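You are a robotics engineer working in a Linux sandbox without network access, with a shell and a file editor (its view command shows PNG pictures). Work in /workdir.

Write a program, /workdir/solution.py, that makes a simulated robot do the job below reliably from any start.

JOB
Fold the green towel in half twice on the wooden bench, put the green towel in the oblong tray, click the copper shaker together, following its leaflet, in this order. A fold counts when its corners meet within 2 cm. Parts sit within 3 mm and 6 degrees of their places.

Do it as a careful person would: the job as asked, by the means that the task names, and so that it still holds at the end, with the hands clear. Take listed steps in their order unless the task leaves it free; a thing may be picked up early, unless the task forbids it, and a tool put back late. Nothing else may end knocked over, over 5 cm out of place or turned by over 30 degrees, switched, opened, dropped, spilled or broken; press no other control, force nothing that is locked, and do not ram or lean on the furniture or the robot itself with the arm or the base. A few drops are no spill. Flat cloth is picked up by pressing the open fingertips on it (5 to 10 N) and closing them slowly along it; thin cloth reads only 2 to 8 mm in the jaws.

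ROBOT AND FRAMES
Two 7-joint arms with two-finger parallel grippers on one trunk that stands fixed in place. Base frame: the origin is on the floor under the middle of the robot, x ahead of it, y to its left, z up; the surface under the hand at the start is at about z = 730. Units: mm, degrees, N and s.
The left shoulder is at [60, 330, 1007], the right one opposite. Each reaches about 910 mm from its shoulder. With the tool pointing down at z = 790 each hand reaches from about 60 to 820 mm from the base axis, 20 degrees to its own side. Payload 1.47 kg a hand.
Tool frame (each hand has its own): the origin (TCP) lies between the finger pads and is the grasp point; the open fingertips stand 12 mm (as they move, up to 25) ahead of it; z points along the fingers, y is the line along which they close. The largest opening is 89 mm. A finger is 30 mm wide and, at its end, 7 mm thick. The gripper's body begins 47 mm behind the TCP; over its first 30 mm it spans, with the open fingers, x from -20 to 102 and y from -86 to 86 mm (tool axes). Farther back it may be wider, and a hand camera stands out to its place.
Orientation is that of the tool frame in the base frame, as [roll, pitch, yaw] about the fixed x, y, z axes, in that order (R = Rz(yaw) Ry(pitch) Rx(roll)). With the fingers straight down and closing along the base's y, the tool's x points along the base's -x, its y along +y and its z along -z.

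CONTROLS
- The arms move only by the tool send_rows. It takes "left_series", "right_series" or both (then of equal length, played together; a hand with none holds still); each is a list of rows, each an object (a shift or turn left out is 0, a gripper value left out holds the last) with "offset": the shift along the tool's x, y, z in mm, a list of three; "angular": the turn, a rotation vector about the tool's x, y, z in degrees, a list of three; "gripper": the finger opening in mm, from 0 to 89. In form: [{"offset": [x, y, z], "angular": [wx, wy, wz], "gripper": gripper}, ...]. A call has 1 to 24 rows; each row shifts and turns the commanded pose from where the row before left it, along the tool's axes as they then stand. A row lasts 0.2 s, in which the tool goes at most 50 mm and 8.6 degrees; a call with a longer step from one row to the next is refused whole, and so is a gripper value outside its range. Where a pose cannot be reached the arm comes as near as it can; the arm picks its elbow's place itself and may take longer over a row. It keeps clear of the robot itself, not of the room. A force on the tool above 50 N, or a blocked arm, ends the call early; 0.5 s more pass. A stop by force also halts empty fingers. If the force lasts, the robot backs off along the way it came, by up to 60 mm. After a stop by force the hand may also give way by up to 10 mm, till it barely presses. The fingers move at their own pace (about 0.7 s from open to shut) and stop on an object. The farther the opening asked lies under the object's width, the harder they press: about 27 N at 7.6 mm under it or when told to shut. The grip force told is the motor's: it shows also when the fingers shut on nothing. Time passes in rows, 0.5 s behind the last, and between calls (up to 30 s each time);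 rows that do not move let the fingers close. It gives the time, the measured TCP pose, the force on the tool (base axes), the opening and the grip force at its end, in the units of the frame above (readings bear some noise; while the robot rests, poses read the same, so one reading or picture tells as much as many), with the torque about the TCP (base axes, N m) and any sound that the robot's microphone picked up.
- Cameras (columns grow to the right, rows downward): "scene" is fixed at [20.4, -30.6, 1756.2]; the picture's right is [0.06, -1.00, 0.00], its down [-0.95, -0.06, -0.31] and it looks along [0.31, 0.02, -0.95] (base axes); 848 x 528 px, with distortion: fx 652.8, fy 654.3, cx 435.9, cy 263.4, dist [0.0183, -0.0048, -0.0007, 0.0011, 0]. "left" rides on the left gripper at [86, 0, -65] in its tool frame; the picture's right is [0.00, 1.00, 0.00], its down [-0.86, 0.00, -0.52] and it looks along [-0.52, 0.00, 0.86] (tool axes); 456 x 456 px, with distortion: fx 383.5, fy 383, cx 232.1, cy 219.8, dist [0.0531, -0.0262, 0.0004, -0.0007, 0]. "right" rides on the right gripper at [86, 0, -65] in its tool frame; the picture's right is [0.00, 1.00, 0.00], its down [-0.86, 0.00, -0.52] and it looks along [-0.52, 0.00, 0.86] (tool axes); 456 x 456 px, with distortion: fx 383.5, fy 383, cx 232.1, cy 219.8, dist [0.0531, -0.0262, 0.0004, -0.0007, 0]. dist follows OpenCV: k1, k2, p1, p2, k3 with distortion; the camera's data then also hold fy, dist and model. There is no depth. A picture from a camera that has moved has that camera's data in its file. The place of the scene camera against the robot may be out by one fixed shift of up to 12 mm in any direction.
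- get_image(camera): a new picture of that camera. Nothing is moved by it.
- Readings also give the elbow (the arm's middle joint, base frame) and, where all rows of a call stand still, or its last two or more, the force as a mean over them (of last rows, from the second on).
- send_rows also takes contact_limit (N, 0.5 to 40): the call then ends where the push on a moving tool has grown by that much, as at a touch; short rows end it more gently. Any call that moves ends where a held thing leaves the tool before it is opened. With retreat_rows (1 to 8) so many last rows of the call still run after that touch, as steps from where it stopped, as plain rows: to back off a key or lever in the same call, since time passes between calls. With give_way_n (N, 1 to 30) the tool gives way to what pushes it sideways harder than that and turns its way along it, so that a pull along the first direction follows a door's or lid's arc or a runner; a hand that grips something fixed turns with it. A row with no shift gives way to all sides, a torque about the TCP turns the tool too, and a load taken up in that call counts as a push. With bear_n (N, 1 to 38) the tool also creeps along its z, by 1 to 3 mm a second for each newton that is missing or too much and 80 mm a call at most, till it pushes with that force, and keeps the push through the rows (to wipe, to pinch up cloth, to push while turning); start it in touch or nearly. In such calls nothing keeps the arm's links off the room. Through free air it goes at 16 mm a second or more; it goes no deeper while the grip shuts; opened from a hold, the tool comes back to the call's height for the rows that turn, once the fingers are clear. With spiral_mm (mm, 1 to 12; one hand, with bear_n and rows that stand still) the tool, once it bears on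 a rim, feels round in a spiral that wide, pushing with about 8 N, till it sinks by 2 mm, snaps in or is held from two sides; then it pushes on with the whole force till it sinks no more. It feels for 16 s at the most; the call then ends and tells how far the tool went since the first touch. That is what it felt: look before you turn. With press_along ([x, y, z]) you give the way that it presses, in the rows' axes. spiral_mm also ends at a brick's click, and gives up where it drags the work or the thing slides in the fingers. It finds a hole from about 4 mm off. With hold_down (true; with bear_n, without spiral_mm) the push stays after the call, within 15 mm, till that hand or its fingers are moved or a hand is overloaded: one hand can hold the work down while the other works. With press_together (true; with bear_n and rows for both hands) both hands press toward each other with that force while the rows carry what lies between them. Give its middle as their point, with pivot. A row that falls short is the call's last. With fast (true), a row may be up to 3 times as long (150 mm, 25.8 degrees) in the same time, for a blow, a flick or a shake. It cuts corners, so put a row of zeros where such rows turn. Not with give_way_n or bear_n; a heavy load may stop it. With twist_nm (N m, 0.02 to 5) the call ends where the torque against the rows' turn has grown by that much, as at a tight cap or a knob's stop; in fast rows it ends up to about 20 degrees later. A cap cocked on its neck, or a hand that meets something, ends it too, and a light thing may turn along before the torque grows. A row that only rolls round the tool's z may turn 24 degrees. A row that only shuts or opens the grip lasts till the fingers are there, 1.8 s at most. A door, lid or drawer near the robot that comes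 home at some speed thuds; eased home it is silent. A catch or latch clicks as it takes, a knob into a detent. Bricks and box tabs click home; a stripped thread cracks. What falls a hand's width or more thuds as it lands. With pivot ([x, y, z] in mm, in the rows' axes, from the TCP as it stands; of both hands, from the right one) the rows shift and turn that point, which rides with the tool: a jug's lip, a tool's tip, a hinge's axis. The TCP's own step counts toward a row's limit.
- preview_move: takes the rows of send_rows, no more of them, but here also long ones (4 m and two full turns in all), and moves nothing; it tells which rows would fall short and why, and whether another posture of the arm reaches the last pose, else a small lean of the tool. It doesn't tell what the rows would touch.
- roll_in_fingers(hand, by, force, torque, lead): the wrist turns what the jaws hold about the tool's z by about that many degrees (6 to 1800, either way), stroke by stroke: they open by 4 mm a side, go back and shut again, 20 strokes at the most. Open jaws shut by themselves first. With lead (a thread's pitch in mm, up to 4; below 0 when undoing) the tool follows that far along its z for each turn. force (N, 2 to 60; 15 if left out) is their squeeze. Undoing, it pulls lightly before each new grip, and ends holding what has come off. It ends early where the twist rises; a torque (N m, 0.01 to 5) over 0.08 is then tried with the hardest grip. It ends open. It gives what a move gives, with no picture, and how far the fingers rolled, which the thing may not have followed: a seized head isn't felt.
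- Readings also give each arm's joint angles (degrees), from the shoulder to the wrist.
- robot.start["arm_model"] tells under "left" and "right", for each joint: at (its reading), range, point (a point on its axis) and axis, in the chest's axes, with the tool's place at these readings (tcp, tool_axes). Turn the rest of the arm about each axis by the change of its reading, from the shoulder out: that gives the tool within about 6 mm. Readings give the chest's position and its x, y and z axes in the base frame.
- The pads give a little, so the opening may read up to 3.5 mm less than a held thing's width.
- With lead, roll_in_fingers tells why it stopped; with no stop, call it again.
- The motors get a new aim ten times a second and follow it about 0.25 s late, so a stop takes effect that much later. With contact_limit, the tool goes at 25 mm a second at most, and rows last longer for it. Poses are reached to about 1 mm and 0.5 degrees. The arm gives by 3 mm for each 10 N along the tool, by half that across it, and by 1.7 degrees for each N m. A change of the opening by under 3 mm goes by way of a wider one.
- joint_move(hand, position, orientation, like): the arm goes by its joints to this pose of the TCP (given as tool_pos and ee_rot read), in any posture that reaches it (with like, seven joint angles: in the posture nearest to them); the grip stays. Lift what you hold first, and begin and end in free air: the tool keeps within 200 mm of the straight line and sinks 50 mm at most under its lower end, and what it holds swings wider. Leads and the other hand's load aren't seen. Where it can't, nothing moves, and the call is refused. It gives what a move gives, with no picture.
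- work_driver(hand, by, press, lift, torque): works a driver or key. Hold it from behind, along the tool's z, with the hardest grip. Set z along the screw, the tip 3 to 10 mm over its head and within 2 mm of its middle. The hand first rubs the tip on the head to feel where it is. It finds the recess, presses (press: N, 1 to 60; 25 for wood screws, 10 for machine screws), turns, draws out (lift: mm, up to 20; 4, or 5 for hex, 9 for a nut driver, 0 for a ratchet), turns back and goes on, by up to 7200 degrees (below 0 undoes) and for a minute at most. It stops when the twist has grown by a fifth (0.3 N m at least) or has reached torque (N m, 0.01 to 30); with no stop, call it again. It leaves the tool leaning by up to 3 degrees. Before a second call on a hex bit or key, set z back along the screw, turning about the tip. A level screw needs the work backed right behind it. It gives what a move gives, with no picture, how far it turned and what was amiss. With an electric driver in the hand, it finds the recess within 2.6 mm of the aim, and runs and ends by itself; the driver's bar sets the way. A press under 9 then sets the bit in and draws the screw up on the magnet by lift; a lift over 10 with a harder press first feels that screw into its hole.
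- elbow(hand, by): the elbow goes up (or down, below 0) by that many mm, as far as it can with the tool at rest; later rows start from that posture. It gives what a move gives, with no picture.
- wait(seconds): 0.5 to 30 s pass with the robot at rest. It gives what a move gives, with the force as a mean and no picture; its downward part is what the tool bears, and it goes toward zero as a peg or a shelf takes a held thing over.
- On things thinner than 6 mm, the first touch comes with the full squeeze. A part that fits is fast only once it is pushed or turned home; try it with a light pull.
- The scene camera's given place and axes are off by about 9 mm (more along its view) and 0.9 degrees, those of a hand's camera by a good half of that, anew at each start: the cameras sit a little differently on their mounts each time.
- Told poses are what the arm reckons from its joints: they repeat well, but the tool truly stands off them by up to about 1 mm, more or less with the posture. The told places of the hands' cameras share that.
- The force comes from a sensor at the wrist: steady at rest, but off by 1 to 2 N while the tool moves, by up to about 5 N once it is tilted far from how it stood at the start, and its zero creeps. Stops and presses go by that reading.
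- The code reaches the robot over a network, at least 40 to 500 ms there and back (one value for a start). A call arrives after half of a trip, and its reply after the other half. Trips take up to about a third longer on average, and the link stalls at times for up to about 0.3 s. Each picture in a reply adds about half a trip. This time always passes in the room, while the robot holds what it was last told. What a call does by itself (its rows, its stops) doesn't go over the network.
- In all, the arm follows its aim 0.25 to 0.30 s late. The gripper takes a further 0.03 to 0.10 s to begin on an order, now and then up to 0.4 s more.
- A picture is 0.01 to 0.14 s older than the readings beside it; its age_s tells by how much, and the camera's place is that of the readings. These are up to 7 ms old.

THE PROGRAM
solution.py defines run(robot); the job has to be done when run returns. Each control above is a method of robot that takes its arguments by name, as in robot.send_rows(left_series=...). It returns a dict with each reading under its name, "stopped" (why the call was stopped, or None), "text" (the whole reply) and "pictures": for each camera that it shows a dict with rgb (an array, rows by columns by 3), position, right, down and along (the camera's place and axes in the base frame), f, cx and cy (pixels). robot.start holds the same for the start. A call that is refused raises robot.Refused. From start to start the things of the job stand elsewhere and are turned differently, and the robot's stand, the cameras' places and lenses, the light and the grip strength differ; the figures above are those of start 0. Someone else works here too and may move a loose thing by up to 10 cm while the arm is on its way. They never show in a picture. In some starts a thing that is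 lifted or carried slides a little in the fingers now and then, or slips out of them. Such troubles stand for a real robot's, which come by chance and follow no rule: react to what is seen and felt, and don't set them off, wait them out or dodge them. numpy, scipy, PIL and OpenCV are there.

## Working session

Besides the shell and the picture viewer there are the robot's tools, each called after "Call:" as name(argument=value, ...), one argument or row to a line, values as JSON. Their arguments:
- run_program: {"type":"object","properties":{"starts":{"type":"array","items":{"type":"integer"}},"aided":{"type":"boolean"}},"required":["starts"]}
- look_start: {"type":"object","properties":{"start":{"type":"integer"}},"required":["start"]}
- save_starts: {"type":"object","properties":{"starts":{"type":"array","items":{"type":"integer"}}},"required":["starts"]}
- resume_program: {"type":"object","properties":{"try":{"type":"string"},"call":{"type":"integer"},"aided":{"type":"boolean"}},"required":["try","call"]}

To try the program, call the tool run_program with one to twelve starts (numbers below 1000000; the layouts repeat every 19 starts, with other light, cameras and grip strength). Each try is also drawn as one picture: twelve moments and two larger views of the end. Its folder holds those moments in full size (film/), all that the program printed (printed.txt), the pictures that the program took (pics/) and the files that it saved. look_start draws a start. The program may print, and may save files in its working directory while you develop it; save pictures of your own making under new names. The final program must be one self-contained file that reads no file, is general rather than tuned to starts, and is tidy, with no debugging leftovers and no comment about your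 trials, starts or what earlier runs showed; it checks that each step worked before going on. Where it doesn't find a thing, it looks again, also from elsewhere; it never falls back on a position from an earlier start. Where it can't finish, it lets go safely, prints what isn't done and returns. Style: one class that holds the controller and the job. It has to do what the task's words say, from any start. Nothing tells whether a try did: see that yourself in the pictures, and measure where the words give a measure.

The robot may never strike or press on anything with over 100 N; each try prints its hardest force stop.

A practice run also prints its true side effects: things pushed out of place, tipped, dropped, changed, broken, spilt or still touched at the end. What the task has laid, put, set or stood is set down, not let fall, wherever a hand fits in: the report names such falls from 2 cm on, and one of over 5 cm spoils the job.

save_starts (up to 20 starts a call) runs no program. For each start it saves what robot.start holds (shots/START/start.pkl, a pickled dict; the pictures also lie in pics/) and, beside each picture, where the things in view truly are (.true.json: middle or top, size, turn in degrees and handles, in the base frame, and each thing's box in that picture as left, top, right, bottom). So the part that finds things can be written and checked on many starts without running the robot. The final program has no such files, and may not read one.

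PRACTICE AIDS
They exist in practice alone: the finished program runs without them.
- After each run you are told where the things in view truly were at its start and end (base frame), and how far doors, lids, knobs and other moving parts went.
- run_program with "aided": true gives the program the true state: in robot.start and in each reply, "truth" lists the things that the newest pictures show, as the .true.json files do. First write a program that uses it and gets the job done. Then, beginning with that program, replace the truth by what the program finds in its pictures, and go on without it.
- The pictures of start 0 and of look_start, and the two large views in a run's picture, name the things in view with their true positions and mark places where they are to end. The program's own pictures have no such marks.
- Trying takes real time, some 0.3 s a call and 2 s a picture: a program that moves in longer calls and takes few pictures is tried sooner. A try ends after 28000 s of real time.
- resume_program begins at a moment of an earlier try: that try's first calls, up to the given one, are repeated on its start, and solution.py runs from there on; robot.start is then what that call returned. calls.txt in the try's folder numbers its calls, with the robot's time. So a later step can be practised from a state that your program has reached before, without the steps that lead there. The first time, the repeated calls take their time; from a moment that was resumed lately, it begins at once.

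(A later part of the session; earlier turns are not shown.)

Call:
run_program(
  starts=[28,29,30,22,31,32,33,34,35,36,37,25],
  aided=true,
)

```text
start 28: the program ran to its end; ended at 240 s after 119 calls; force stops 0; side effects: none; picture: runs/057_start28/film.png
truly, at the start (base frame, mm): green towel middle [534.0, 84.0, 731.0], its own corners [[697.0, 295.0, 731.0], [397.0, 305.0, 731.0], [378.0, -117.0, 731.0], [678.0, -127.0, 732.0]], 100% lying open; wooden bench top [649.0, -201.0, 730.0], turned 90.0 degrees; tray top [559.0, 409.0, 734.0], turned -90.0 degrees; shaker boot middle [574.0, -214.0, 739.0], turned 88.0 degrees; shaker tin middle [545.0, -310.0, 774.0], turned -145.0 degrees; strainer middle [430.0, -239.0, 737.0], turned 93.0 degrees; shaker dome middle [692.0, -240.0, 751.0], turned 143.0 degrees; shaker cap middle [414.0, -318.0, 739.0], turned 138.0 degrees; blue box inner wall middle [528.0, -401.0, 731.0], turned to 0.0 degrees (shut 90.0, open 0.0); blue box right front ear middle [413.0, -454.0, 731.0], turned to -0.0 degrees (shut 90.0, open 0.0); blue box wall top middle [528.0, -428.0, 731.0], turned to -0.0 degrees (shut 90.0, open 0.0); oblong tray middle [559.0, 409.0, 740.0], turned -90.0 degrees; blue box front wall middle [528.0, -455.0, 731.0], turned to -0.0 degrees (shut 90.0, open 0.0)
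truly, at the end (base frame, mm): green towel middle [561.0, 410.0, 741.0], its own corners [[461.0, 347.0, 736.0], [465.0, 332.0, 735.0], [466.0, 336.0, 741.0], [462.0, 337.0, 736.0]], 25% lying open; wooden bench top [649.0, -201.0, 730.0], turned 90.0 degrees; tray top [559.0, 409.0, 734.0], turned -91.0 degrees; shaker boot middle [574.0, -214.0, 739.0], turned 88.0 degrees; shaker tin middle [545.0, -310.0, 774.0], turned -145.0 degrees; strainer middle [430.0, -239.0, 737.0], turned 93.0 degrees; shaker dome middle [692.0, -240.0, 751.0], turned 143.0 degrees; shaker cap middle [414.0, -318.0, 739.0], turned 138.0 degrees; blue box right front ear middle [413.0, -454.0, 731.0], turned to -0.0 degrees (shut 90.0, open 0.0); blue box right side middle [413.0, -566.0, 731.0], turned to 0.0 degrees (shut 90.0, open 0.0); blue box front wall middle [528.0, -455.0, 731.0], turned to -0.0 degrees (shut 90.0, open 0.0); blue box wall top middle [528.0, -428.0, 731.0], turned to -0.0 degrees (shut 90.0, open 0.0); blue box right back ear middle [413.0, -676.0, 731.0], turned to 0.0 degrees (shut 90.0, open 0.0); blue box inner wall middle [528.0, -401.0, 731.0], turned to 0.0 degrees (shut 90.0, open 0.0); blue box middle [528.0, -566.0, 731.0], turned -180.0 degrees; oblong tray middle [559.0, 409.0, 740.0], turned -91.0 degrees
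truly, parts that move: blue box inner wall turns from 90 (shut) to 0 (open) degrees: 0 at the start, 0 to 0 on the way, 0 at the end; blue box right front ear turns from 90 (shut) to 0 (open) degrees: -0 at the start, -0 to -0 on the way, -0 at the end; blue box wall top turns from 90 (shut) to 0 (open) degrees: -0 at the start, -0 to -0 on the way, -0 at the end; blue box front wall turns from 90 (shut) to 0 (open) degrees: -0 at the start, -0 to -0 on the way, -0 at the end; blue box right side turns from 90 (shut) to 0 (open) degrees: 0 at the start, 0 to 0 on the way, 0 at the end; blue box right back ear turns from 90 (shut) to 0 (open) degrees: 0 at the start, 0 to 0 on the way, 0 at the end; blue box back wall turns from 90 (shut) to 0 (open) degrees: -0 at the start, -0 to -0 on the way, -0 at the end; blue box left front ear turns from 90 (shut) to 0 (open) degrees: -0 at the start, -0 to -0 on the way, -0 at the end

start 29: the program ran to its end; ended at 312 s after 144 calls; force stops 0; side effects: none; picture: runs/057_start29/film.png
truly, at the start (base frame, mm): green towel middle [451.0, 96.0, 731.0], its own corners [[603.0, 313.0, 731.0], [307.0, 310.0, 734.0], [302.0, -111.0, 731.0], [602.0, -110.0, 732.0]], 100% lying open; wooden bench top [549.0, -201.0, 730.0], turned 90.0 degrees; tray top [432.0, 408.0, 734.0], turned -91.0 degrees; shaker boot middle [479.0, -192.0, 739.0], turned -111.0 degrees; shaker tin middle [436.0, -315.0, 774.0], turned -77.0 degrees; strainer middle [346.0, -190.0, 737.0], turned 67.0 degrees; shaker dome middle [568.0, -259.0, 751.0], turned -180.0 degrees; shaker cap middle [281.0, -282.0, 739.0], turned -101.0 degrees; blue box inner wall middle [428.0, -401.0, 731.0], turned to 0.0 degrees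 (shut 90.0, open 0.0); blue box wall top middle [428.0, -428.0, 731.0], turned to -0.0 degrees (shut 90.0, open 0.0); blue box left front ear middle [544.0, -454.0, 731.0], turned to -0.0 degrees (shut 90.0, open 0.0); blue box front wall middle [428.0, -455.0, 731.0], turned to -0.0 degrees (shut 90.0, open 0.0); brandy middle [612.0, -380.0, 739.0], turned -90.0 degrees; curacao middle [612.0, -485.0, 739.0], turned -90.0 degrees; blue box right front ear middle [313.0, -454.0, 731.0], turned to -0.0 degrees (shut 90.0, open 0.0); blue box left side middle [544.0, -566.0, 731.0], turned to 0.0 degrees (shut 90.0, open 0.0)
truly, at the end (base frame, mm): green towel middle [434.0, 436.0, 741.0], its own corners [[329.0, 374.0, 736.0], [333.0, 395.0, 735.0], [336.0, 365.0, 744.0], [325.0, 367.0, 738.0]], 26% lying open; wooden bench top [549.0, -201.0, 730.0], turned 90.0 degrees; tray top [432.0, 436.0, 734.0], turned -92.0 degrees; shaker boot middle [479.0, -192.0, 739.0], turned -111.0 degrees; shaker tin middle [436.0, -315.0, 774.0], turned -77.0 degrees; strainer middle [346.0, -190.0, 737.0], turned 67.0 degrees; shaker dome middle [568.0, -259.0, 751.0], turned -180.0 degrees; shaker cap middle [281.0, -282.0, 739.0], turned -101.0 degrees; blue box right front ear middle [313.0, -454.0, 731.0], turned to -0.0 degrees (shut 90.0, open 0.0); blue box right side middle [313.0, -566.0, 731.0], turned to 0.0 degrees (shut 90.0, open 0.0); blue box front wall middle [428.0, -455.0, 731.0], turned to -0.0 degrees (shut 90.0, open 0.0); oblong tray middle [432.0, 436.0, 740.0], turned -92.0 degrees; blue box wall top middle [428.0, -428.0, 731.0], turned to -0.0 degrees (shut 90.0, open 0.0); blue box inner wall middle [428.0, -401.0, 731.0], turned to 0.0 degrees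 (shut 90.0, open 0.0); ring handle middle [405.0, 630.0, 760.0], turned 90.0 degrees; blue box middle [428.0, -566.0, 731.0], turned -180.0 degrees
truly, parts that move: blue box inner wall turns from 90 (shut) to 0 (open) degrees: 0 at the start, 0 to 0 on the way, 0 at the end; blue box wall top turns from 90 (shut) to 0 (open) degrees: -0 at the start, -0 to -0 on the way, -0 at the end; blue box left front ear turns from 90 (shut) to 0 (open) degrees: -0 at the start, -0 to -0 on the way, -0 at the end; blue box front wall turns from 90 (shut) to 0 (open) degrees: -0 at the start, -0 to -0 on the way, -0 at the end; blue box right front ear turns from 90 (shut) to 0 (open) degrees: -0 at the start, -0 to -0 on the way, -0 at the end; blue box left side turns from 90 (shut) to 0 (open) degrees: 0 at the start, 0 to 0 on the way, 0 at the end; blue box right side turns from 90 (shut) to 0 (open) degrees: 0 at the start, 0 to 0 on the way, 0 at the end; blue box right back ear turns from 90 (shut) to 0 (open) degrees: 0 at the start, 0 to 0 on the way, 0 at the end

start 30: the program ran to its end; ended at 274 s after 128 calls; force stops 0; side effects: none; picture: runs/057_start30/film.png
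truly, at the start (base frame, mm): green towel middle [455.0, 79.0, 731.0], its own corners [[613.0, 294.0, 731.0], [312.0, 297.0, 731.0], [304.0, -126.0, 731.0], [604.0, -129.0, 732.0]], 100% lying open; wooden bench top [549.0, -201.0, 730.0], turned 90.0 degrees; tray top [468.0, 415.0, 734.0], turned -89.0 degrees; shaker boot middle [399.0, -235.0, 739.0], turned 20.0 degrees; shaker tin middle [576.0, -190.0, 774.0], turned -179.0 degrees; strainer middle [301.0, -185.0, 737.0], turned -153.0 degrees; shaker dome middle [519.0, -306.0, 751.0], turned 52.0 degrees; shaker cap middle [339.0, -308.0, 739.0], turned 168.0 degrees; blue box inner wall middle [428.0, -401.0, 731.0], turned to 0.0 degrees (shut 90.0, open 0.0); blue box wall top middle [428.0, -428.0, 731.0], turned to -0.0 degrees (shut 90.0, open 0.0); blue box front wall middle [428.0, -455.0, 731.0], turned to -0.0 degrees (shut 90.0, open 0.0); brandy middle [612.0, -380.0, 739.0], turned -90.0 degrees; blue box left front ear middle [544.0, -454.0, 731.0], turned to -0.0 degrees (shut 90.0, open 0.0); curacao middle [612.0, -485.0, 739.0], turned -90.0 degrees; oblong tray middle [468.0, 415.0, 740.0], turned -89.0 degrees; blue box middle [428.0, -566.0, 731.0], turned -180.0 degrees
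truly, at the end (base frame, mm): green towel middle [471.0, 407.0, 742.0], its own corners [[379.0, 344.0, 737.0], [385.0, 328.0, 735.0], [387.0, 320.0, 736.0], [376.0, 327.0, 736.0]], 26% lying open; wooden bench top [549.0, -201.0, 730.0], turned 90.0 degrees; tray top [468.0, 417.0, 734.0], turned -89.0 degrees; shaker boot middle [399.0, -235.0, 739.0], turned 20.0 degrees; shaker tin middle [576.0, -190.0, 774.0], turned -179.0 degrees; strainer middle [301.0, -185.0, 737.0], turned -153.0 degrees; shaker dome middle [519.0, -306.0, 751.0], turned 52.0 degrees; shaker cap middle [339.0, -308.0, 739.0], turned 168.0 degrees; blue box right front ear middle [313.0, -454.0, 731.0], turned to -0.0 degrees (shut 90.0, open 0.0); blue box right side middle [313.0, -566.0, 731.0], turned to 0.0 degrees (shut 90.0, open 0.0); blue box front wall middle [428.0, -455.0, 731.0], turned to -0.0 degrees (shut 90.0, open 0.0); blue box wall top middle [428.0, -428.0, 731.0], turned to -0.0 degrees (shut 90.0, open 0.0); blue box inner wall middle [428.0, -401.0, 731.0], turned to 0.0 degrees (shut 90.0, open 0.0); ring handle middle [405.0, 630.0, 760.0], turned 90.0 degrees; blue box middle [428.0, -566.0, 731.0], turned -180.0 degrees; oblong tray middle [468.0, 417.0, 740.0], turned -89.0 degrees
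truly, parts that move: blue box inner wall turns from 90 (shut) to 0 (open) degrees: 0 at the start, 0 to 0 on the way, 0 at the end; blue box wall top turns from 90 (shut) to 0 (open) degrees: -0 at the start, -0 to -0 on the way, -0 at the end; blue box front wall turns from 90 (shut) to 0 (open) degrees: -0 at the start, -0 to -0 on the way, -0 at the end; blue box left front ear turns from 90 (shut) to 0 (open) degrees: -0 at the start, -0 to -0 on the way, -0 at the end; blue box left side turns from 90 (shut) to 0 (open) degrees: 0 at the start, 0 to 0 on the way, 0 at the end; blue box right side turns from 90 (shut) to 0 (open) degrees: 0 at the start, 0 to 0 on the way, 0 at the end; blue box right back ear turns from 90 (shut) to 0 (open) degrees: 0 at the start, 0 to 0 on the way, 0 at the end; blue box back wall turns from 90 (shut) to 0 (open) degrees: -0 at the start, -0 to -0 on the way, -0 at the end

start 22: the program ran to its end; ended at 270 s after 114 calls; force stops 0; side effects: none; picture: runs/057_start22/film.png
truly, at the start (base frame, mm): green towel middle [616.0, -54.0, 731.0], its own corners [[773.0, 161.0, 731.0], [473.0, 163.0, 731.0], [466.0, -259.0, 731.0], [765.0, -261.0, 732.0]], 100% lying open; wooden bench top [699.0, -351.0, 730.0], turned 90.0 degrees; tray top [644.0, 276.0, 734.0], turned -91.0 degrees; shaker boot middle [609.0, -368.0, 739.0], turned -37.0 degrees; shaker tin middle [680.0, -458.0, 774.0], turned 104.0 degrees; strainer middle [471.0, -418.0, 737.0], turned 136.0 degrees; shaker dome middle [703.0, -371.0, 751.0], turned 80.0 degrees; shaker cap middle [550.0, -462.0, 739.0], turned 114.0 degrees; blue box inner wall middle [578.0, -551.0, 731.0], turned to 0.0 degrees (shut 90.0,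 open 0.0); blue box right front ear middle [463.0, -604.0, 731.0], turned to -0.0 degrees (shut 90.0, open 0.0); blue box wall top middle [578.0, -578.0, 731.0], turned to -0.0 degrees (shut 90.0, open 0.0); blue box front wall middle [578.0, -605.0, 731.0], turned to -0.0 degrees (shut 90.0, open 0.0); blue box left front ear middle [694.0, -604.0, 731.0], turned to -0.0 degrees (shut 90.0, open 0.0); brandy middle [762.0, -529.0, 739.0], turned -90.0 degrees; oblong tray middle [644.0, 276.0, 740.0], turned -91.0 degrees; blue box middle [578.0, -716.0, 731.0], turned -180.0 degrees
truly, at the end (base frame, mm): green towel middle [647.0, 282.0, 743.0], its own corners [[542.0, 224.0, 737.0], [545.0, 226.0, 735.0], [550.0, 215.0, 742.0], [544.0, 215.0, 736.0]], 25% lying open; wooden bench top [699.0, -351.0, 730.0], turned 90.0 degrees; tray top [644.0, 276.0, 734.0], turned -91.0 degrees; shaker boot middle [609.0, -368.0, 739.0], turned -37.0 degrees; shaker tin middle [680.0, -458.0, 774.0], turned 104.0 degrees; strainer middle [471.0, -418.0, 737.0], turned 136.0 degrees; shaker dome middle [703.0, -371.0, 751.0], turned 80.0 degrees; shaker cap middle [550.0, -462.0, 739.0], turned 114.0 degrees; blue box right front ear middle [463.0, -604.0, 731.0], turned to -0.0 degrees (shut 90.0, open 0.0); ring handle middle [555.0, 480.0, 760.0], turned 90.0 degrees; cover ring middle [555.0, 555.0, 736.0], turned 90.0 degrees; blue box inner wall middle [578.0, -551.0, 731.0], turned to 0.0 degrees (shut 90.0, open 0.0); blue box right side middle [463.0, -716.0, 731.0], turned to 0.0 degrees (shut 90.0, open 0.0); blue box wall top middle [578.0, -578.0, 731.0], turned to -0.0 degrees (shut 90.0, open 0.0); blue box front wall middle [578.0, -605.0, 731.0], turned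 to -0.0 degrees (shut 90.0, open 0.0)
truly, parts that move: blue box inner wall turns from 90 (shut) to 0 (open) degrees: 0 at the start, 0 to 0 on the way, 0 at the end; blue box right front ear turns from 90 (shut) to 0 (open) degrees: -0 at the start, -0 to -0 on the way, -0 at the end; blue box wall top turns from 90 (shut) to 0 (open) degrees: -0 at the start, -0 to -0 on the way, -0 at the end; blue box front wall turns from 90 (shut) to 0 (open) degrees: -0 at the start, -0 to -0 on the way, -0 at the end; blue box left front ear turns from 90 (shut) to 0 (open) degrees: -0 at the start, -0 to -0 on the way, -0 at the end; blue box right side turns from 90 (shut) to 0 (open) degrees: 0 at the start, 0 to 0 on the way, 0 at the end

start 31: the program ran to its end; ended at 262 s after 127 calls; force stops 0; side effects: none; picture: runs/057_start31/film.png
truly, at the start (base frame, mm): green towel middle [628.0, -33.0, 731.0], its own corners [[782.0, 183.0, 731.0], [483.0, 182.0, 731.0], [481.0, -240.0, 731.0], [780.0, -237.0, 737.0]], 100% lying open; wooden bench top [699.0, -301.0, 730.0], turned 90.0 degrees; tray top [627.0, 312.0, 734.0], turned -92.0 degrees; shaker boot middle [593.0, -330.0, 739.0], turned -48.0 degrees; shaker tin middle [471.0, -272.0, 774.0], turned -22.0 degrees; strainer middle [492.0, -374.0, 737.0], turned 16.0 degrees; shaker dome middle [708.0, -354.0, 751.0], turned 151.0 degrees; shaker cap middle [629.0, -421.0, 739.0], turned -102.0 degrees; blue box right front ear middle [463.0, -554.0, 731.0], turned to -0.0 degrees (shut 90.0, open 0.0); blue box inner wall middle [578.0, -501.0, 731.0], turned to 0.0 degrees (shut 90.0, open 0.0); blue box wall top middle [578.0, -528.0, 731.0], turned to -0.0 degrees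 (shut 90.0, open 0.0); blue box front wall middle [578.0, -555.0, 731.0], turned to -0.0 degrees (shut 90.0, open 0.0); blue box right side middle [463.0, -666.0, 731.0], turned to 0.0 degrees (shut 90.0, open 0.0); blue box middle [578.0, -666.0, 731.0], turned -180.0 degrees; oblong tray middle [627.0, 312.0, 740.0], turned -92.0 degrees; blue box left front ear middle [694.0, -554.0, 731.0], turned to -0.0 degrees (shut 90.0, open 0.0)
truly, at the end (base frame, mm): green towel middle [629.0, 307.0, 741.0], its own corners [[521.0, 250.0, 737.0], [524.0, 250.0, 735.0], [527.0, 245.0, 743.0], [518.0, 248.0, 738.0]], 25% lying open; wooden bench top [699.0, -301.0, 730.0], turned 90.0 degrees; tray top [627.0, 312.0, 734.0], turned -92.0 degrees; shaker boot middle [593.0, -330.0, 739.0], turned -48.0 degrees; shaker tin middle [471.0, -272.0, 774.0], turned -22.0 degrees; strainer middle [492.0, -374.0, 737.0], turned 16.0 degrees; shaker dome middle [708.0, -354.0, 751.0], turned 151.0 degrees; shaker cap middle [629.0, -421.0, 739.0], turned -102.0 degrees; blue box right front ear middle [463.0, -554.0, 731.0], turned to -0.0 degrees (shut 90.0, open 0.0); ring handle middle [555.0, 530.0, 760.0], turned 90.0 degrees; blue box right side middle [463.0, -666.0, 731.0], turned to 0.0 degrees (shut 90.0, open 0.0); blue box inner wall middle [578.0, -501.0, 731.0], turned to 0.0 degrees (shut 90.0, open 0.0); cover ring middle [555.0, 605.0, 736.0], turned 90.0 degrees; blue box wall top middle [578.0, -528.0, 731.0], turned to -0.0 degrees (shut 90.0, open 0.0); blue box front wall middle [578.0, -555.0, 731.0], turned to -0.0 degrees (shut 90.0, open 0.0)
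truly, parts that move: blue box right front ear turns from 90 (shut) to 0 (open) degrees: -0 at the start, -0 to -0 on the way, -0 at the end; blue box inner wall turns from 90 (shut) to 0 (open) degrees: 0 at the start, 0 to 0 on the way, 0 at the end; blue box wall top turns from 90 (shut) to 0 (open) degrees: -0 at the start, -0 to -0 on the way, -0 at the end; blue box front wall turns from 90 (shut) to 0 (open) degrees: -0 at the start, -0 to -0 on the way, -0 at the end; blue box right side turns from 90 (shut) to 0 (open) degrees: 0 at the start, 0 to 0 on the way, 0 at the end; blue box left front ear turns from 90 (shut) to 0 (open) degrees: -0 at the start, -0 to -0 on the way, -0 at the end

start 32: the program ran to its end; ended at 259 s after 113 calls; force stops 0; side effects: none; picture: runs/057_start32/film.png
truly, at the start (base frame, mm): green towel middle [610.0, -12.0, 731.0], its own corners [[770.0, 201.0, 731.0], [470.0, 207.0, 731.0], [457.0, -216.0, 731.0], [757.0, -221.0, 732.0]], 100% lying open; wooden bench top [699.0, -301.0, 730.0], turned 90.0 degrees; tray top [557.0, 325.0, 734.0], turned -92.0 degrees; shaker boot middle [616.0, -306.0, 739.0], turned -133.0 degrees; shaker tin middle [642.0, -427.0, 774.0], turned -114.0 degrees; strainer middle [518.0, -367.0, 737.0], turned -82.0 degrees; shaker dome middle [738.0, -315.0, 751.0], turned 172.0 degrees; shaker cap middle [448.0, -403.0, 739.0], turned 95.0 degrees; blue box right front ear middle [462.0, -554.0, 731.0], turned to -0.0 degrees (shut 90.0, open 0.0); blue box inner wall middle [578.0, -501.0, 731.0], turned to 0.0 degrees (shut 90.0, open 0.0); blue box wall top middle [578.0, -528.0, 731.0], turned to -0.0 degrees (shut 90.0, open 0.0); blue box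 front wall middle [578.0, -556.0, 731.0], turned to -0.0 degrees (shut 90.0, open 0.0); oblong tray middle [557.0, 325.0, 740.0], turned -92.0 degrees; blue box right side middle [462.0, -666.0, 731.0], turned to 0.0 degrees (shut 90.0, open 0.0)
truly, at the end (base frame, mm): green towel middle [562.0, 331.0, 744.0], its own corners [[463.0, 269.0, 737.0], [466.0, 270.0, 735.0], [466.0, 264.0, 741.0], [461.0, 262.0, 738.0]], 23% lying open; wooden bench top [699.0, -301.0, 730.0], turned 90.0 degrees; tray top [557.0, 325.0, 734.0], turned -92.0 degrees; shaker boot middle [616.0, -306.0, 739.0], turned -133.0 degrees; shaker tin middle [642.0, -427.0, 774.0], turned -114.0 degrees; strainer middle [518.0, -367.0, 737.0], turned -82.0 degrees; shaker dome middle [738.0, -315.0, 751.0], turned 172.0 degrees; shaker cap middle [448.0, -403.0, 739.0], turned 95.0 degrees; blue box right front ear middle [462.0, -554.0, 731.0], turned to -0.0 degrees (shut 90.0, open 0.0); ring handle middle [555.0, 530.0, 760.0], turned 90.0 degrees; blue box right side middle [462.0, -666.0, 731.0], turned to 0.0 degrees (shut 90.0, open 0.0); blue box inner wall middle [578.0, -501.0, 731.0], turned to 0.0 degrees (shut 90.0, open 0.0); blue box wall top middle [578.0, -528.0, 731.0], turned to -0.0 degrees (shut 90.0, open 0.0); cover ring middle [555.0, 605.0, 736.0], turned 90.0 degrees; blue box front wall middle [578.0, -556.0, 731.0], turned to -0.0 degrees (shut 90.0, open 0.0); oblong tray middle [557.0, 325.0, 740.0], turned -92.0 degrees
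truly, parts that move: blue box right front ear turns from 90 (shut) to 0 (open) degrees: -0 at the start, -0 to -0 on the way, -0 at the end; blue box inner wall turns from 90 (shut) to 0 (open) degrees: 0 at the start, 0 to 0 on the way, 0 at the end; blue box wall top turns from 90 (shut) to 0 (open) degrees: -0 at the start, -0 to -0 on the way, -0 at the end; blue box front wall turns from 90 (shut) to 0 (open) degrees: -0 at the start, -0 to -0 on the way, -0 at the end; blue box right side turns from 90 (shut) to 0 (open) degrees: 0 at the start, 0 to 0 on the way, 0 at the end; blue box left front ear turns from 90 (shut) to 0 (open) degrees: -0 at the start, -0 to -0 on the way, -0 at the end

start 33: the program ran to its end; ended at 240 s after 121 calls; force stops 0; side effects: none; picture: runs/057_start33/film.png
truly, at the start (base frame, mm): green towel middle [457.0, 92.0, 731.0], its own corners [[616.0, 305.0, 731.0], [316.0, 311.0, 731.0], [305.0, -112.0, 731.0], [604.0, -117.0, 732.0]], 100% lying open; wooden bench top [549.0, -201.0, 730.0], turned 90.0 degrees; tray top [491.0, 415.0, 734.0], turned -89.0 degrees; shaker boot middle [418.0, -222.0, 739.0], turned -20.0 degrees; shaker tin middle [519.0, -294.0, 774.0], turned 166.0 degrees; strainer middle [425.0, -321.0, 737.0], turned 69.0 degrees; shaker dome middle [523.0, -195.0, 751.0], turned -98.0 degrees; shaker cap middle [303.0, -345.0, 739.0], turned -48.0 degrees; blue box left front ear middle [544.0, -454.0, 731.0], turned to -0.0 degrees (shut 90.0, open 0.0); brandy middle [612.0, -380.0, 739.0], turned -90.0 degrees; blue box inner wall middle [428.0, -401.0, 731.0], turned to 0.0 degrees (shut 90.0, open 0.0); blue box wall top middle [428.0, -428.0, 731.0],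 turned to -0.0 degrees (shut 90.0, open 0.0); curacao middle [612.0, -485.0, 739.0], turned -90.0 degrees; blue box front wall middle [428.0, -455.0, 731.0], turned to -0.0 degrees (shut 90.0, open 0.0); blue box left side middle [544.0, -566.0, 731.0], turned to 0.0 degrees (shut 90.0, open 0.0); blue box middle [428.0, -566.0, 731.0], turned -180.0 degrees
truly, at the end (base frame, mm): green towel middle [493.0, 416.0, 742.0], its own corners [[391.0, 353.0, 737.0], [395.0, 353.0, 735.0], [396.0, 354.0, 743.0], [388.0, 352.0, 739.0]], 23% lying open; wooden bench top [549.0, -201.0, 730.0], turned 90.0 degrees; tray top [491.0, 415.0, 734.0], turned -89.0 degrees; shaker boot middle [418.0, -222.0, 739.0], turned -20.0 degrees; shaker tin middle [519.0, -294.0, 774.0], turned 166.0 degrees; strainer middle [425.0, -321.0, 737.0], turned 69.0 degrees; shaker dome middle [523.0, -195.0, 751.0], turned -98.0 degrees; shaker cap middle [303.0, -345.0, 739.0], turned -48.0 degrees; blue box right front ear middle [313.0, -454.0, 731.0], turned to -0.0 degrees (shut 90.0, open 0.0); blue box right side middle [313.0, -566.0, 731.0], turned to 0.0 degrees (shut 90.0, open 0.0); blue box front wall middle [428.0, -455.0, 731.0], turned to -0.0 degrees (shut 90.0, open 0.0); blue box wall top middle [428.0, -428.0, 731.0], turned to -0.0 degrees (shut 90.0, open 0.0); blue box inner wall middle [428.0, -401.0, 731.0], turned to 0.0 degrees (shut 90.0, open 0.0); ring handle middle [405.0, 630.0, 760.0], turned 90.0 degrees; blue box middle [428.0, -566.0, 731.0], turned -180.0 degrees; oblong tray middle [491.0, 415.0, 740.0], turned -89.0 degrees
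truly, parts that move: blue box left front ear turns from 90 (shut) to 0 (open) degrees: -0 at the start, -0 to -0 on the way, -0 at the end; blue box inner wall turns from 90 (shut) to 0 (open) degrees: 0 at the start, 0 to 0 on the way, 0 at the end; blue box wall top turns from 90 (shut) to 0 (open) degrees: -0 at the start, -0 to -0 on the way, -0 at the end; blue box front wall turns from 90 (shut) to 0 (open) degrees: -0 at the start, -0 to -0 on the way, -0 at the end; blue box left side turns from 90 (shut) to 0 (open) degrees: 0 at the start, 0 to 0 on the way, 0 at the end; blue box right front ear turns from 90 (shut) to 0 (open) degrees: -0 at the start, -0 to -0 on the way, -0 at the end; blue box right side turns from 90 (shut) to 0 (open) degrees: 0 at the start, 0 to 0 on the way, 0 at the end; blue box right back ear turns from 90 (shut) to 0 (open) degrees: 0 at the start, 0 to 0 on the way, 0 at the end

start 34: the program ran to its end; ended at 225 s after 111 calls; force stops 0; side effects: none; picture: runs/057_start34/film.png
truly, at the start (base frame, mm): green towel middle [585.0, 38.0, 731.0], its own corners [[743.0, 253.0, 731.0], [443.0, 256.0, 731.0], [434.0, -167.0, 731.0], [734.0, -170.0, 732.0]], 100% lying open; wooden bench top [649.0, -251.0, 730.0], turned 90.0 degrees; shaker boot middle [668.0, -314.0, 739.0], turned 39.0 degrees; shaker tin middle [548.0, -342.0, 774.0], turned -168.0 degrees; strainer middle [408.0, -224.0, 737.0], turned 83.0 degrees; shaker dome middle [670.0, -219.0, 751.0], turned 97.0 degrees; shaker cap middle [475.0, -356.0, 739.0], turned -156.0 degrees; blue box inner wall middle [528.0, -451.0, 731.0], turned to 0.0 degrees (shut 90.0, open 0.0); blue box right front ear middle [413.0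, -504.0, 731.0], turned to -0.0 degrees (shut 90.0, open 0.0); blue box wall top middle [528.0, -478.0, 731.0], turned to -0.0 degrees (shut 90.0, open 0.0); oblong tray middle [575.0, 367.0, 740.0], turned -90.0 degrees; blue box front wall middle [528.0, -505.0, 731.0], turned to -0.0 degrees (shut 90.0, open 0.0)
truly, at the end (base frame, mm): green towel middle [579.0, 374.0, 742.0], its own corners [[480.0, 304.0, 736.0], [479.0, 306.0, 735.0], [484.0, 302.0, 742.0], [480.0, 305.0, 741.0]], 24% lying open; wooden bench top [649.0, -251.0, 730.0], turned 90.0 degrees; tray top [575.0, 367.0, 734.0], turned -90.0 degrees; shaker boot middle [668.0, -314.0, 739.0], turned 39.0 degrees; shaker tin middle [548.0, -342.0, 774.0], turned -168.0 degrees; strainer middle [408.0, -224.0, 737.0], turned 83.0 degrees; shaker dome middle [670.0, -219.0, 751.0], turned 97.0 degrees; shaker cap middle [475.0, -356.0, 739.0], turned -156.0 degrees; blue box right front ear middle [413.0, -504.0, 731.0], turned to -0.0 degrees (shut 90.0, open 0.0); blue box right side middle [413.0, -616.0, 731.0], turned to 0.0 degrees (shut 90.0, open 0.0); ring handle middle [505.0, 580.0, 760.0], turned 90.0 degrees; blue box wall top middle [528.0, -478.0, 731.0], turned to -0.0 degrees (shut 90.0, open 0.0); blue box inner wall middle [528.0, -451.0, 731.0], turned to 0.0 degrees (shut 90.0, open 0.0); blue box front wall middle [528.0, -505.0, 731.0], turned to -0.0 degrees (shut 90.0, open 0.0); blue box middle [528.0, -616.0, 731.0], turned -180.0 degrees; cover ring middle [505.0, 655.0, 736.0], turned 90.0 degrees
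truly, parts that move: blue box inner wall turns from 90 (shut) to 0 (open) degrees: 0 at the start, 0 to 0 on the way, 0 at the end; blue box right front ear turns from 90 (shut) to 0 (open) degrees: -0 at the start, -0 to -0 on the way, -0 at the end; blue box wall top turns from 90 (shut) to 0 (open) degrees: -0 at the start, -0 to -0 on the way, -0 at the end; blue box front wall turns from 90 (shut) to 0 (open) degrees: -0 at the start, -0 to -0 on the way, -0 at the end; blue box right side turns from 90 (shut) to 0 (open) degrees: 0 at the start, 0 to 0 on the way, 0 at the end; blue box right back ear turns from 90 (shut) to 0 (open) degrees: 0 at the start, 0 to 0 on the way, 0 at the end; blue box left front ear turns from 90 (shut) to 0 (open) degrees: -0 at the start, -0 to -0 on the way, -0 at the end

start 35: the program ran to its end; ended at 332 s after 149 calls; force stops 0; side effects: none; picture: runs/057_start35/film.png
truly, at the start (base frame, mm): green towel middle [505.0, 129.0, 731.0], its own corners [[663.0, 344.0, 731.0], [362.0, 347.0, 731.0], [354.0, -76.0, 731.0], [654.0, -79.0, 732.0]], 100% lying open; wooden bench top [599.0, -151.0, 730.0], turned 90.0 degrees; tray top [550.0, 450.0, 734.0], turned -90.0 degrees; shaker boot middle [472.0, -175.0, 739.0], turned 39.0 degrees; shaker tin middle [456.0, -278.0, 774.0], turned 164.0 degrees; strainer middle [360.0, -131.0, 737.0], turned -27.0 degrees; shaker dome middle [626.0, -163.0, 751.0], turned 150.0 degrees; shaker cap middle [634.0, -247.0, 739.0], turned -128.0 degrees; brandy middle [662.0, -330.0, 739.0], turned -90.0 degrees; blue box left front ear middle [594.0, -404.0, 731.0], turned to -0.0 degrees (shut 90.0, open 0.0); blue box inner wall middle [478.0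, -351.0, 731.0], turned to 0.0 degrees (shut 90.0, open 0.0); blue box wall top middle [478.0, -378.0, 731.0], turned to -0.0 degrees (shut 90.0, open 0.0); curacao middle [662.0, -435.0, 739.0], turned -90.0 degrees; blue box front wall middle [478.0, -406.0, 731.0], turned to -0.0 degrees (shut 90.0, open 0.0); blue box left side middle [594.0, -516.0, 731.0], turned to 0.0 degrees (shut 90.0, open 0.0); blue box middle [478.0, -516.0, 731.0], turned 180.0 degrees
truly, at the end (base frame, mm): green towel middle [549.0, 453.0, 742.0], its own corners [[448.0, 390.0, 737.0], [454.0, 391.0, 735.0], [448.0, 390.0, 742.0], [440.0, 390.0, 738.0]], 24% lying open; wooden bench top [599.0, -151.0, 730.0], turned 90.0 degrees; tray top [550.0, 450.0, 734.0], turned -90.0 degrees; shaker boot middle [472.0, -175.0, 739.0], turned 39.0 degrees; shaker tin middle [456.0, -278.0, 774.0], turned 164.0 degrees; strainer middle [360.0, -131.0, 737.0], turned -27.0 degrees; shaker dome middle [626.0, -163.0, 751.0], turned 150.0 degrees; shaker cap middle [634.0, -247.0, 739.0], turned -128.0 degrees; blue box right side middle [362.0, -516.0, 731.0], turned to 0.0 degrees (shut 90.0, open 0.0); blue box right front ear middle [362.0, -404.0, 731.0], turned to -0.0 degrees (shut 90.0, open 0.0); blue box right back ear middle [363.0, -627.0, 731.0], turned to 0.0 degrees (shut 90.0, open 0.0); blue box middle [478.0, -516.0, 731.0], turned 180.0 degrees; blue box front wall middle [478.0, -406.0, 731.0], turned to -0.0 degrees (shut 90.0, open 0.0); blue box wall top middle [478.0, -378.0, 731.0], turned to -0.0 degrees (shut 90.0, open 0.0); blue box inner wall middle [478.0, -351.0, 731.0], turned to 0.0 degrees (shut 90.0, open 0.0); blue box back wall middle [478.0, -627.0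, 731.0], turned to -0.0 degrees (shut 90.0, open 0.0)
truly, parts that move: blue box left front ear turns from 90 (shut) to 0 (open) degrees: -0 at the start, -0 to -0 on the way, -0 at the end; blue box inner wall turns from 90 (shut) to 0 (open) degrees: 0 at the start, 0 to 0 on the way, 0 at the end; blue box wall top turns from 90 (shut) to 0 (open) degrees: -0 at the start, -0 to -0 on the way, -0 at the end; blue box front wall turns from 90 (shut) to 0 (open) degrees: -0 at the start, -0 to -0 on the way, -0 at the end; blue box left side turns from 90 (shut) to 0 (open) degrees: 0 at the start, 0 to 0 on the way, 0 at the end; blue box right side turns from 90 (shut) to 0 (open) degrees: 0 at the start, 0 to 0 on the way, 0 at the end; blue box right front ear turns from 90 (shut) to 0 (open) degrees: -0 at the start, -0 to -0 on the way, -0 at the end; blue box right back ear turns from 90 (shut) to 0 (open) degrees: 0 at the start, 0 to 0 on the way, 0 at the end

start 36: the program ran to its end; ended at 251 s after 125 calls; force stops 0; side effects: none; picture: runs/057_start36/film.png
truly, at the start (base frame, mm): green towel middle [568.0, -44.0, 731.0], its own corners [[721.0, 174.0, 731.0], [421.0, 170.0, 731.0], [422.0, -253.0, 731.0], [722.0, -248.0, 732.0]], 100% lying open; wooden bench top [699.0, -301.0, 730.0], turned 90.0 degrees; tray top [625.0, 328.0, 734.0], turned -89.0 degrees; shaker boot middle [447.0, -424.0, 739.0], turned -21.0 degrees; shaker tin middle [736.0, -310.0, 774.0], turned 73.0 degrees; strainer middle [454.0, -289.0, 737.0], turned -71.0 degrees; shaker dome middle [568.0, -296.0, 751.0], turned -158.0 degrees; shaker cap middle [533.0, -380.0, 739.0], turned 162.0 degrees; blue box right front ear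 middle [462.0, -554.0, 731.0], turned to -0.0 degrees (shut 90.0, open 0.0); blue box inner wall middle [578.0, -501.0, 731.0], turned to 0.0 degrees (shut 90.0, open 0.0); blue box wall top middle [578.0, -528.0, 731.0], turned to -0.0 degrees (shut 90.0, open 0.0); blue box front wall middle [578.0, -556.0, 731.0], turned to -0.0 degrees (shut 90.0, open 0.0); blue box right side middle [462.0, -666.0, 731.0], turned to 0.0 degrees (shut 90.0, open 0.0); oblong tray middle [625.0, 328.0, 740.0], turned -89.0 degrees; blue box middle [578.0, -666.0, 731.0], turned 180.0 degrees
truly, at the end (base frame, mm): green towel middle [627.0, 328.0, 742.0], its own corners [[528.0, 266.0, 737.0], [531.0, 251.0, 735.0], [529.0, 257.0, 742.0], [527.0, 266.0, 738.0]], 25% lying open; wooden bench top [699.0, -301.0, 730.0], turned 90.0 degrees; tray top [625.0, 328.0, 734.0], turned -89.0 degrees; shaker boot middle [447.0, -424.0, 739.0], turned -21.0 degrees; shaker tin middle [736.0, -310.0, 774.0], turned 73.0 degrees; strainer middle [454.0, -289.0, 737.0], turned -71.0 degrees; shaker dome middle [568.0, -296.0, 751.0], turned -158.0 degrees; shaker cap middle [533.0, -380.0, 739.0], turned 162.0 degrees; blue box right front ear middle [462.0, -554.0, 731.0], turned to -0.0 degrees (shut 90.0, open 0.0); ring handle middle [555.0, 530.0, 760.0], turned 90.0 degrees; blue box right side middle [462.0, -666.0, 731.0], turned to 0.0 degrees (shut 90.0, open 0.0); blue box inner wall middle [578.0, -501.0, 731.0], turned to 0.0 degrees (shut 90.0, open 0.0); blue box wall top middle [578.0, -528.0, 731.0], turned to -0.0 degrees (shut 90.0, open 0.0); cover ring middle [555.0, 605.0, 736.0], turned 90.0 degrees; blue box front wall middle [578.0, -556.0, 731.0], turned to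 -0.0 degrees (shut 90.0, open 0.0)
truly, parts that move: blue box right front ear turns from 90 (shut) to 0 (open) degrees: -0 at the start, -0 to -0 on the way, -0 at the end; blue box inner wall turns from 90 (shut) to 0 (open) degrees: 0 at the start, 0 to 0 on the way, 0 at the end; blue box wall top turns from 90 (shut) to 0 (open) degrees: -0 at the start, -0 to -0 on the way, -0 at the end; blue box front wall turns from 90 (shut) to 0 (open) degrees: -0 at the start, -0 to -0 on the way, -0 at the end; blue box right side turns from 90 (shut) to 0 (open) degrees: 0 at the start, 0 to 0 on the way, 0 at the end; blue box left front ear turns from 90 (shut) to 0 (open) degrees: -0 at the start, -0 to -0 on the way, -0 at the end

start 37: the program ran to its end; ended at 235 s after 99 calls; force stops 0; side effects: none; picture: runs/057_start37/film.png
truly, at the start (base frame, mm): green towel middle [543.0, 72.0, 731.0], its own corners [[708.0, 281.0, 731.0], [409.0, 295.0, 731.0], [385.0, -127.0, 731.0], [684.0, -141.0, 732.0]], 100% lying open; wooden bench top [649.0, -201.0, 730.0], turned 90.0 degrees; shaker boot middle [648.0, -273.0, 739.0], turned 91.0 degrees; shaker tin middle [570.0, -189.0, 774.0], turned 19.0 degrees; strainer middle [557.0, -331.0, 737.0], turned 17.0 degrees; shaker dome middle [436.0, -205.0, 751.0], turned 147.0 degrees; shaker cap middle [453.0, -335.0, 739.0], turned -124.0 degrees; blue box inner wall middle [528.0, -401.0, 731.0], turned to 0.0 degrees (shut 90.0, open 0.0); blue box right front ear middle [413.0, -454.0, 731.0], turned to -0.0 degrees (shut 90.0, open 0.0); blue box wall top middle [528.0, -428.0, 731.0], turned to -0.0 degrees (shut 90.0, open 0.0); blue box front wall middle [528.0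, -455.0, 731.0], turned to -0.0 degrees (shut 90.0, open 0.0); blue box right side middle [413.0, -566.0, 731.0], turned to 0.0 degrees (shut 90.0, open 0.0); blue box left front ear middle [644.0, -454.0, 731.0], turned to -0.0 degrees (shut 90.0, open 0.0); oblong tray middle [513.0, 420.0, 740.0], turned -86.0 degrees; blue box middle [528.0, -566.0, 731.0], turned -180.0 degrees; brandy middle [712.0, -379.0, 739.0], turned -90.0 degrees
truly, at the end (base frame, mm): green towel middle [511.0, 424.0, 742.0], its own corners [[410.0, 359.0, 737.0], [416.0, 358.0, 735.0], [413.0, 356.0, 745.0], [407.0, 352.0, 738.0]], 25% lying open; wooden bench top [649.0, -201.0, 730.0], turned 90.0 degrees; tray top [513.0, 420.0, 734.0], turned -87.0 degrees; shaker boot middle [648.0, -273.0, 739.0], turned 91.0 degrees; shaker tin middle [570.0, -189.0, 774.0], turned 19.0 degrees; strainer middle [557.0, -331.0, 737.0], turned 17.0 degrees; shaker dome middle [436.0, -205.0, 751.0], turned 147.0 degrees; shaker cap middle [453.0, -335.0, 739.0], turned -124.0 degrees; blue box right front ear middle [413.0, -454.0, 731.0], turned to -0.0 degrees (shut 90.0, open 0.0); blue box right side middle [413.0, -566.0, 731.0], turned to 0.0 degrees (shut 90.0, open 0.0); oblong tray middle [513.0, 420.0, 740.0], turned -87.0 degrees; blue box front wall middle [528.0, -455.0, 731.0], turned to -0.0 degrees (shut 90.0, open 0.0); blue box wall top middle [528.0, -428.0, 731.0], turned to -0.0 degrees (shut 90.0, open 0.0); ring handle middle [505.0, 630.0, 760.0], turned 90.0 degrees; blue box right back ear middle [413.0, -676.0, 731.0], turned to 0.0 degrees (shut 90.0, open 0.0); blue box inner wall middle [528.0, -401.0, 731.0], turned to 0.0 degrees (shut 90.0, open 0.0)
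truly, parts that move: blue box inner wall turns from 90 (shut) to 0 (open) degrees: 0 at the start, 0 to 0 on the way, 0 at the end; blue box right front ear turns from 90 (shut) to 0 (open) degrees: -0 at the start, -0 to -0 on the way, -0 at the end; blue box wall top turns from 90 (shut) to 0 (open) degrees: -0 at the start, -0 to -0 on the way, -0 at the end; blue box front wall turns from 90 (shut) to 0 (open) degrees: -0 at the start, -0 to -0 on the way, -0 at the end; blue box right side turns from 90 (shut) to 0 (open) degrees: 0 at the start, 0 to 0 on the way, 0 at the end; blue box left front ear turns from 90 (shut) to 0 (open) degrees: -0 at the start, -0 to -0 on the way, -0 at the end; blue box back wall turns from 90 (shut) to 0 (open) degrees: -0 at the start, -0 to -0 on the way, -0 at the end; blue box right back ear turns from 90 (shut) to 0 (open) degrees: 0 at the start, 0 to 0 on the way, 0 at the end

start 25: the program ran to its end; ended at 251 s after 109 calls; force stops 0; side effects: none; picture: runs/057_start25/film.png
truly, at the start (base frame, mm): green towel middle [421.0, 38.0, 731.0], its own corners [[579.0, 252.0, 731.0], [279.0, 256.0, 731.0], [270.0, -167.0, 731.0], [569.0, -170.0, 732.0]], 100% lying open; wooden bench top [499.0, -251.0, 730.0], turned 90.0 degrees; tray top [390.0, 373.0, 734.0], turned -92.0 degrees; shaker boot middle [387.0, -353.0, 739.0], turned 180.0 degrees; shaker tin middle [287.0, -370.0, 774.0], turned 55.0 degrees; strainer middle [227.0, -257.0, 737.0], turned 58.0 degrees; shaker dome middle [480.0, -324.0, 751.0], turned -130.0 degrees; shaker cap middle [328.0, -254.0, 739.0], turned 73.0 degrees; blue box inner wall middle [378.0, -451.0, 731.0], turned to 0.0 degrees (shut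 90.0, open 0.0); blue box wall top middle [378.0, -478.0, 731.0], turned to -0.0 degrees (shut 90.0, open 0.0); blue box front wall middle [378.0, -505.0, 731.0], turned to -0.0 degrees (shut 90.0, open 0.0); blue box left front ear middle [494.0, -504.0, 731.0], turned to -0.0 degrees (shut 90.0, open 0.0); brandy middle [562.0, -430.0, 739.0], turned -90.0 degrees; blue box middle [378.0, -616.0, 731.0], turned -180.0 degrees; curacao middle [562.0, -535.0, 739.0], turned -90.0 degrees; blue box left side middle [494.0, -616.0, 731.0], turned to 0.0 degrees (shut 90.0, open 0.0)
truly, at the end (base frame, mm): green towel middle [395.0, 375.0, 742.0], its own corners [[290.0, 318.0, 737.0], [296.0, 317.0, 735.0], [289.0, 321.0, 744.0], [283.0, 316.0, 738.0]], 24% lying open; wooden bench top [499.0, -251.0, 730.0], turned 90.0 degrees; tray top [390.0, 373.0, 734.0], turned -92.0 degrees; shaker boot middle [387.0, -353.0, 739.0], turned 180.0 degrees; shaker tin middle [287.0, -370.0, 774.0], turned 55.0 degrees; strainer middle [227.0, -257.0, 737.0], turned 58.0 degrees; shaker dome middle [480.0, -324.0, 751.0], turned -130.0 degrees; shaker cap middle [328.0, -254.0, 739.0], turned 73.0 degrees; ring handle middle [355.0, 580.0, 760.0], turned 90.0 degrees; blue box right front ear middle [263.0, -504.0, 731.0], turned to -0.0 degrees (shut 90.0, open 0.0); blue box wall top middle [378.0, -478.0, 731.0], turned to -0.0 degrees (shut 90.0, open 0.0); blue box inner wall middle [378.0, -451.0, 731.0], turned to 0.0 degrees (shut 90.0, open 0.0); blue box front wall middle [378.0, -505.0, 731.0], turned to -0.0 degrees (shut 90.0, open 0.0); oblong tray middle [390.0, 373.0, 740.0], turned -92.0 degrees; green shot cup middle [440.0, 580.0, 758.0], turned 90.0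 degrees; blue box right side middle [263.0, -616.0, 731.0], turned to 0.0 degrees (shut 90.0, open 0.0)
truly, parts that move: blue box inner wall turns from 90 (shut) to 0 (open) degrees: 0 at the start, 0 to 0 on the way, 0 at the end; blue box wall top turns from 90 (shut) to 0 (open) degrees: -0 at the start, -0 to -0 on the way, -0 at the end; blue box front wall turns from 90 (shut) to 0 (open) degrees: -0 at the start, -0 to -0 on the way, -0 at the end; blue box left front ear turns from 90 (shut) to 0 (open) degrees: -0 at the start, -0 to -0 on the way, -0 at the end; blue box left side turns from 90 (shut) to 0 (open) degrees: 0 at the start, 0 to 0 on the way, 0 at the end; blue box right front ear turns from 90 (shut) to 0 (open) degrees: -0 at the start, -0 to -0 on the way, -0 at the end; blue box right side turns from 90 (shut) to 0 (open) degrees: 0 at the start, 0 to 0 on the way, 0 at the end
```

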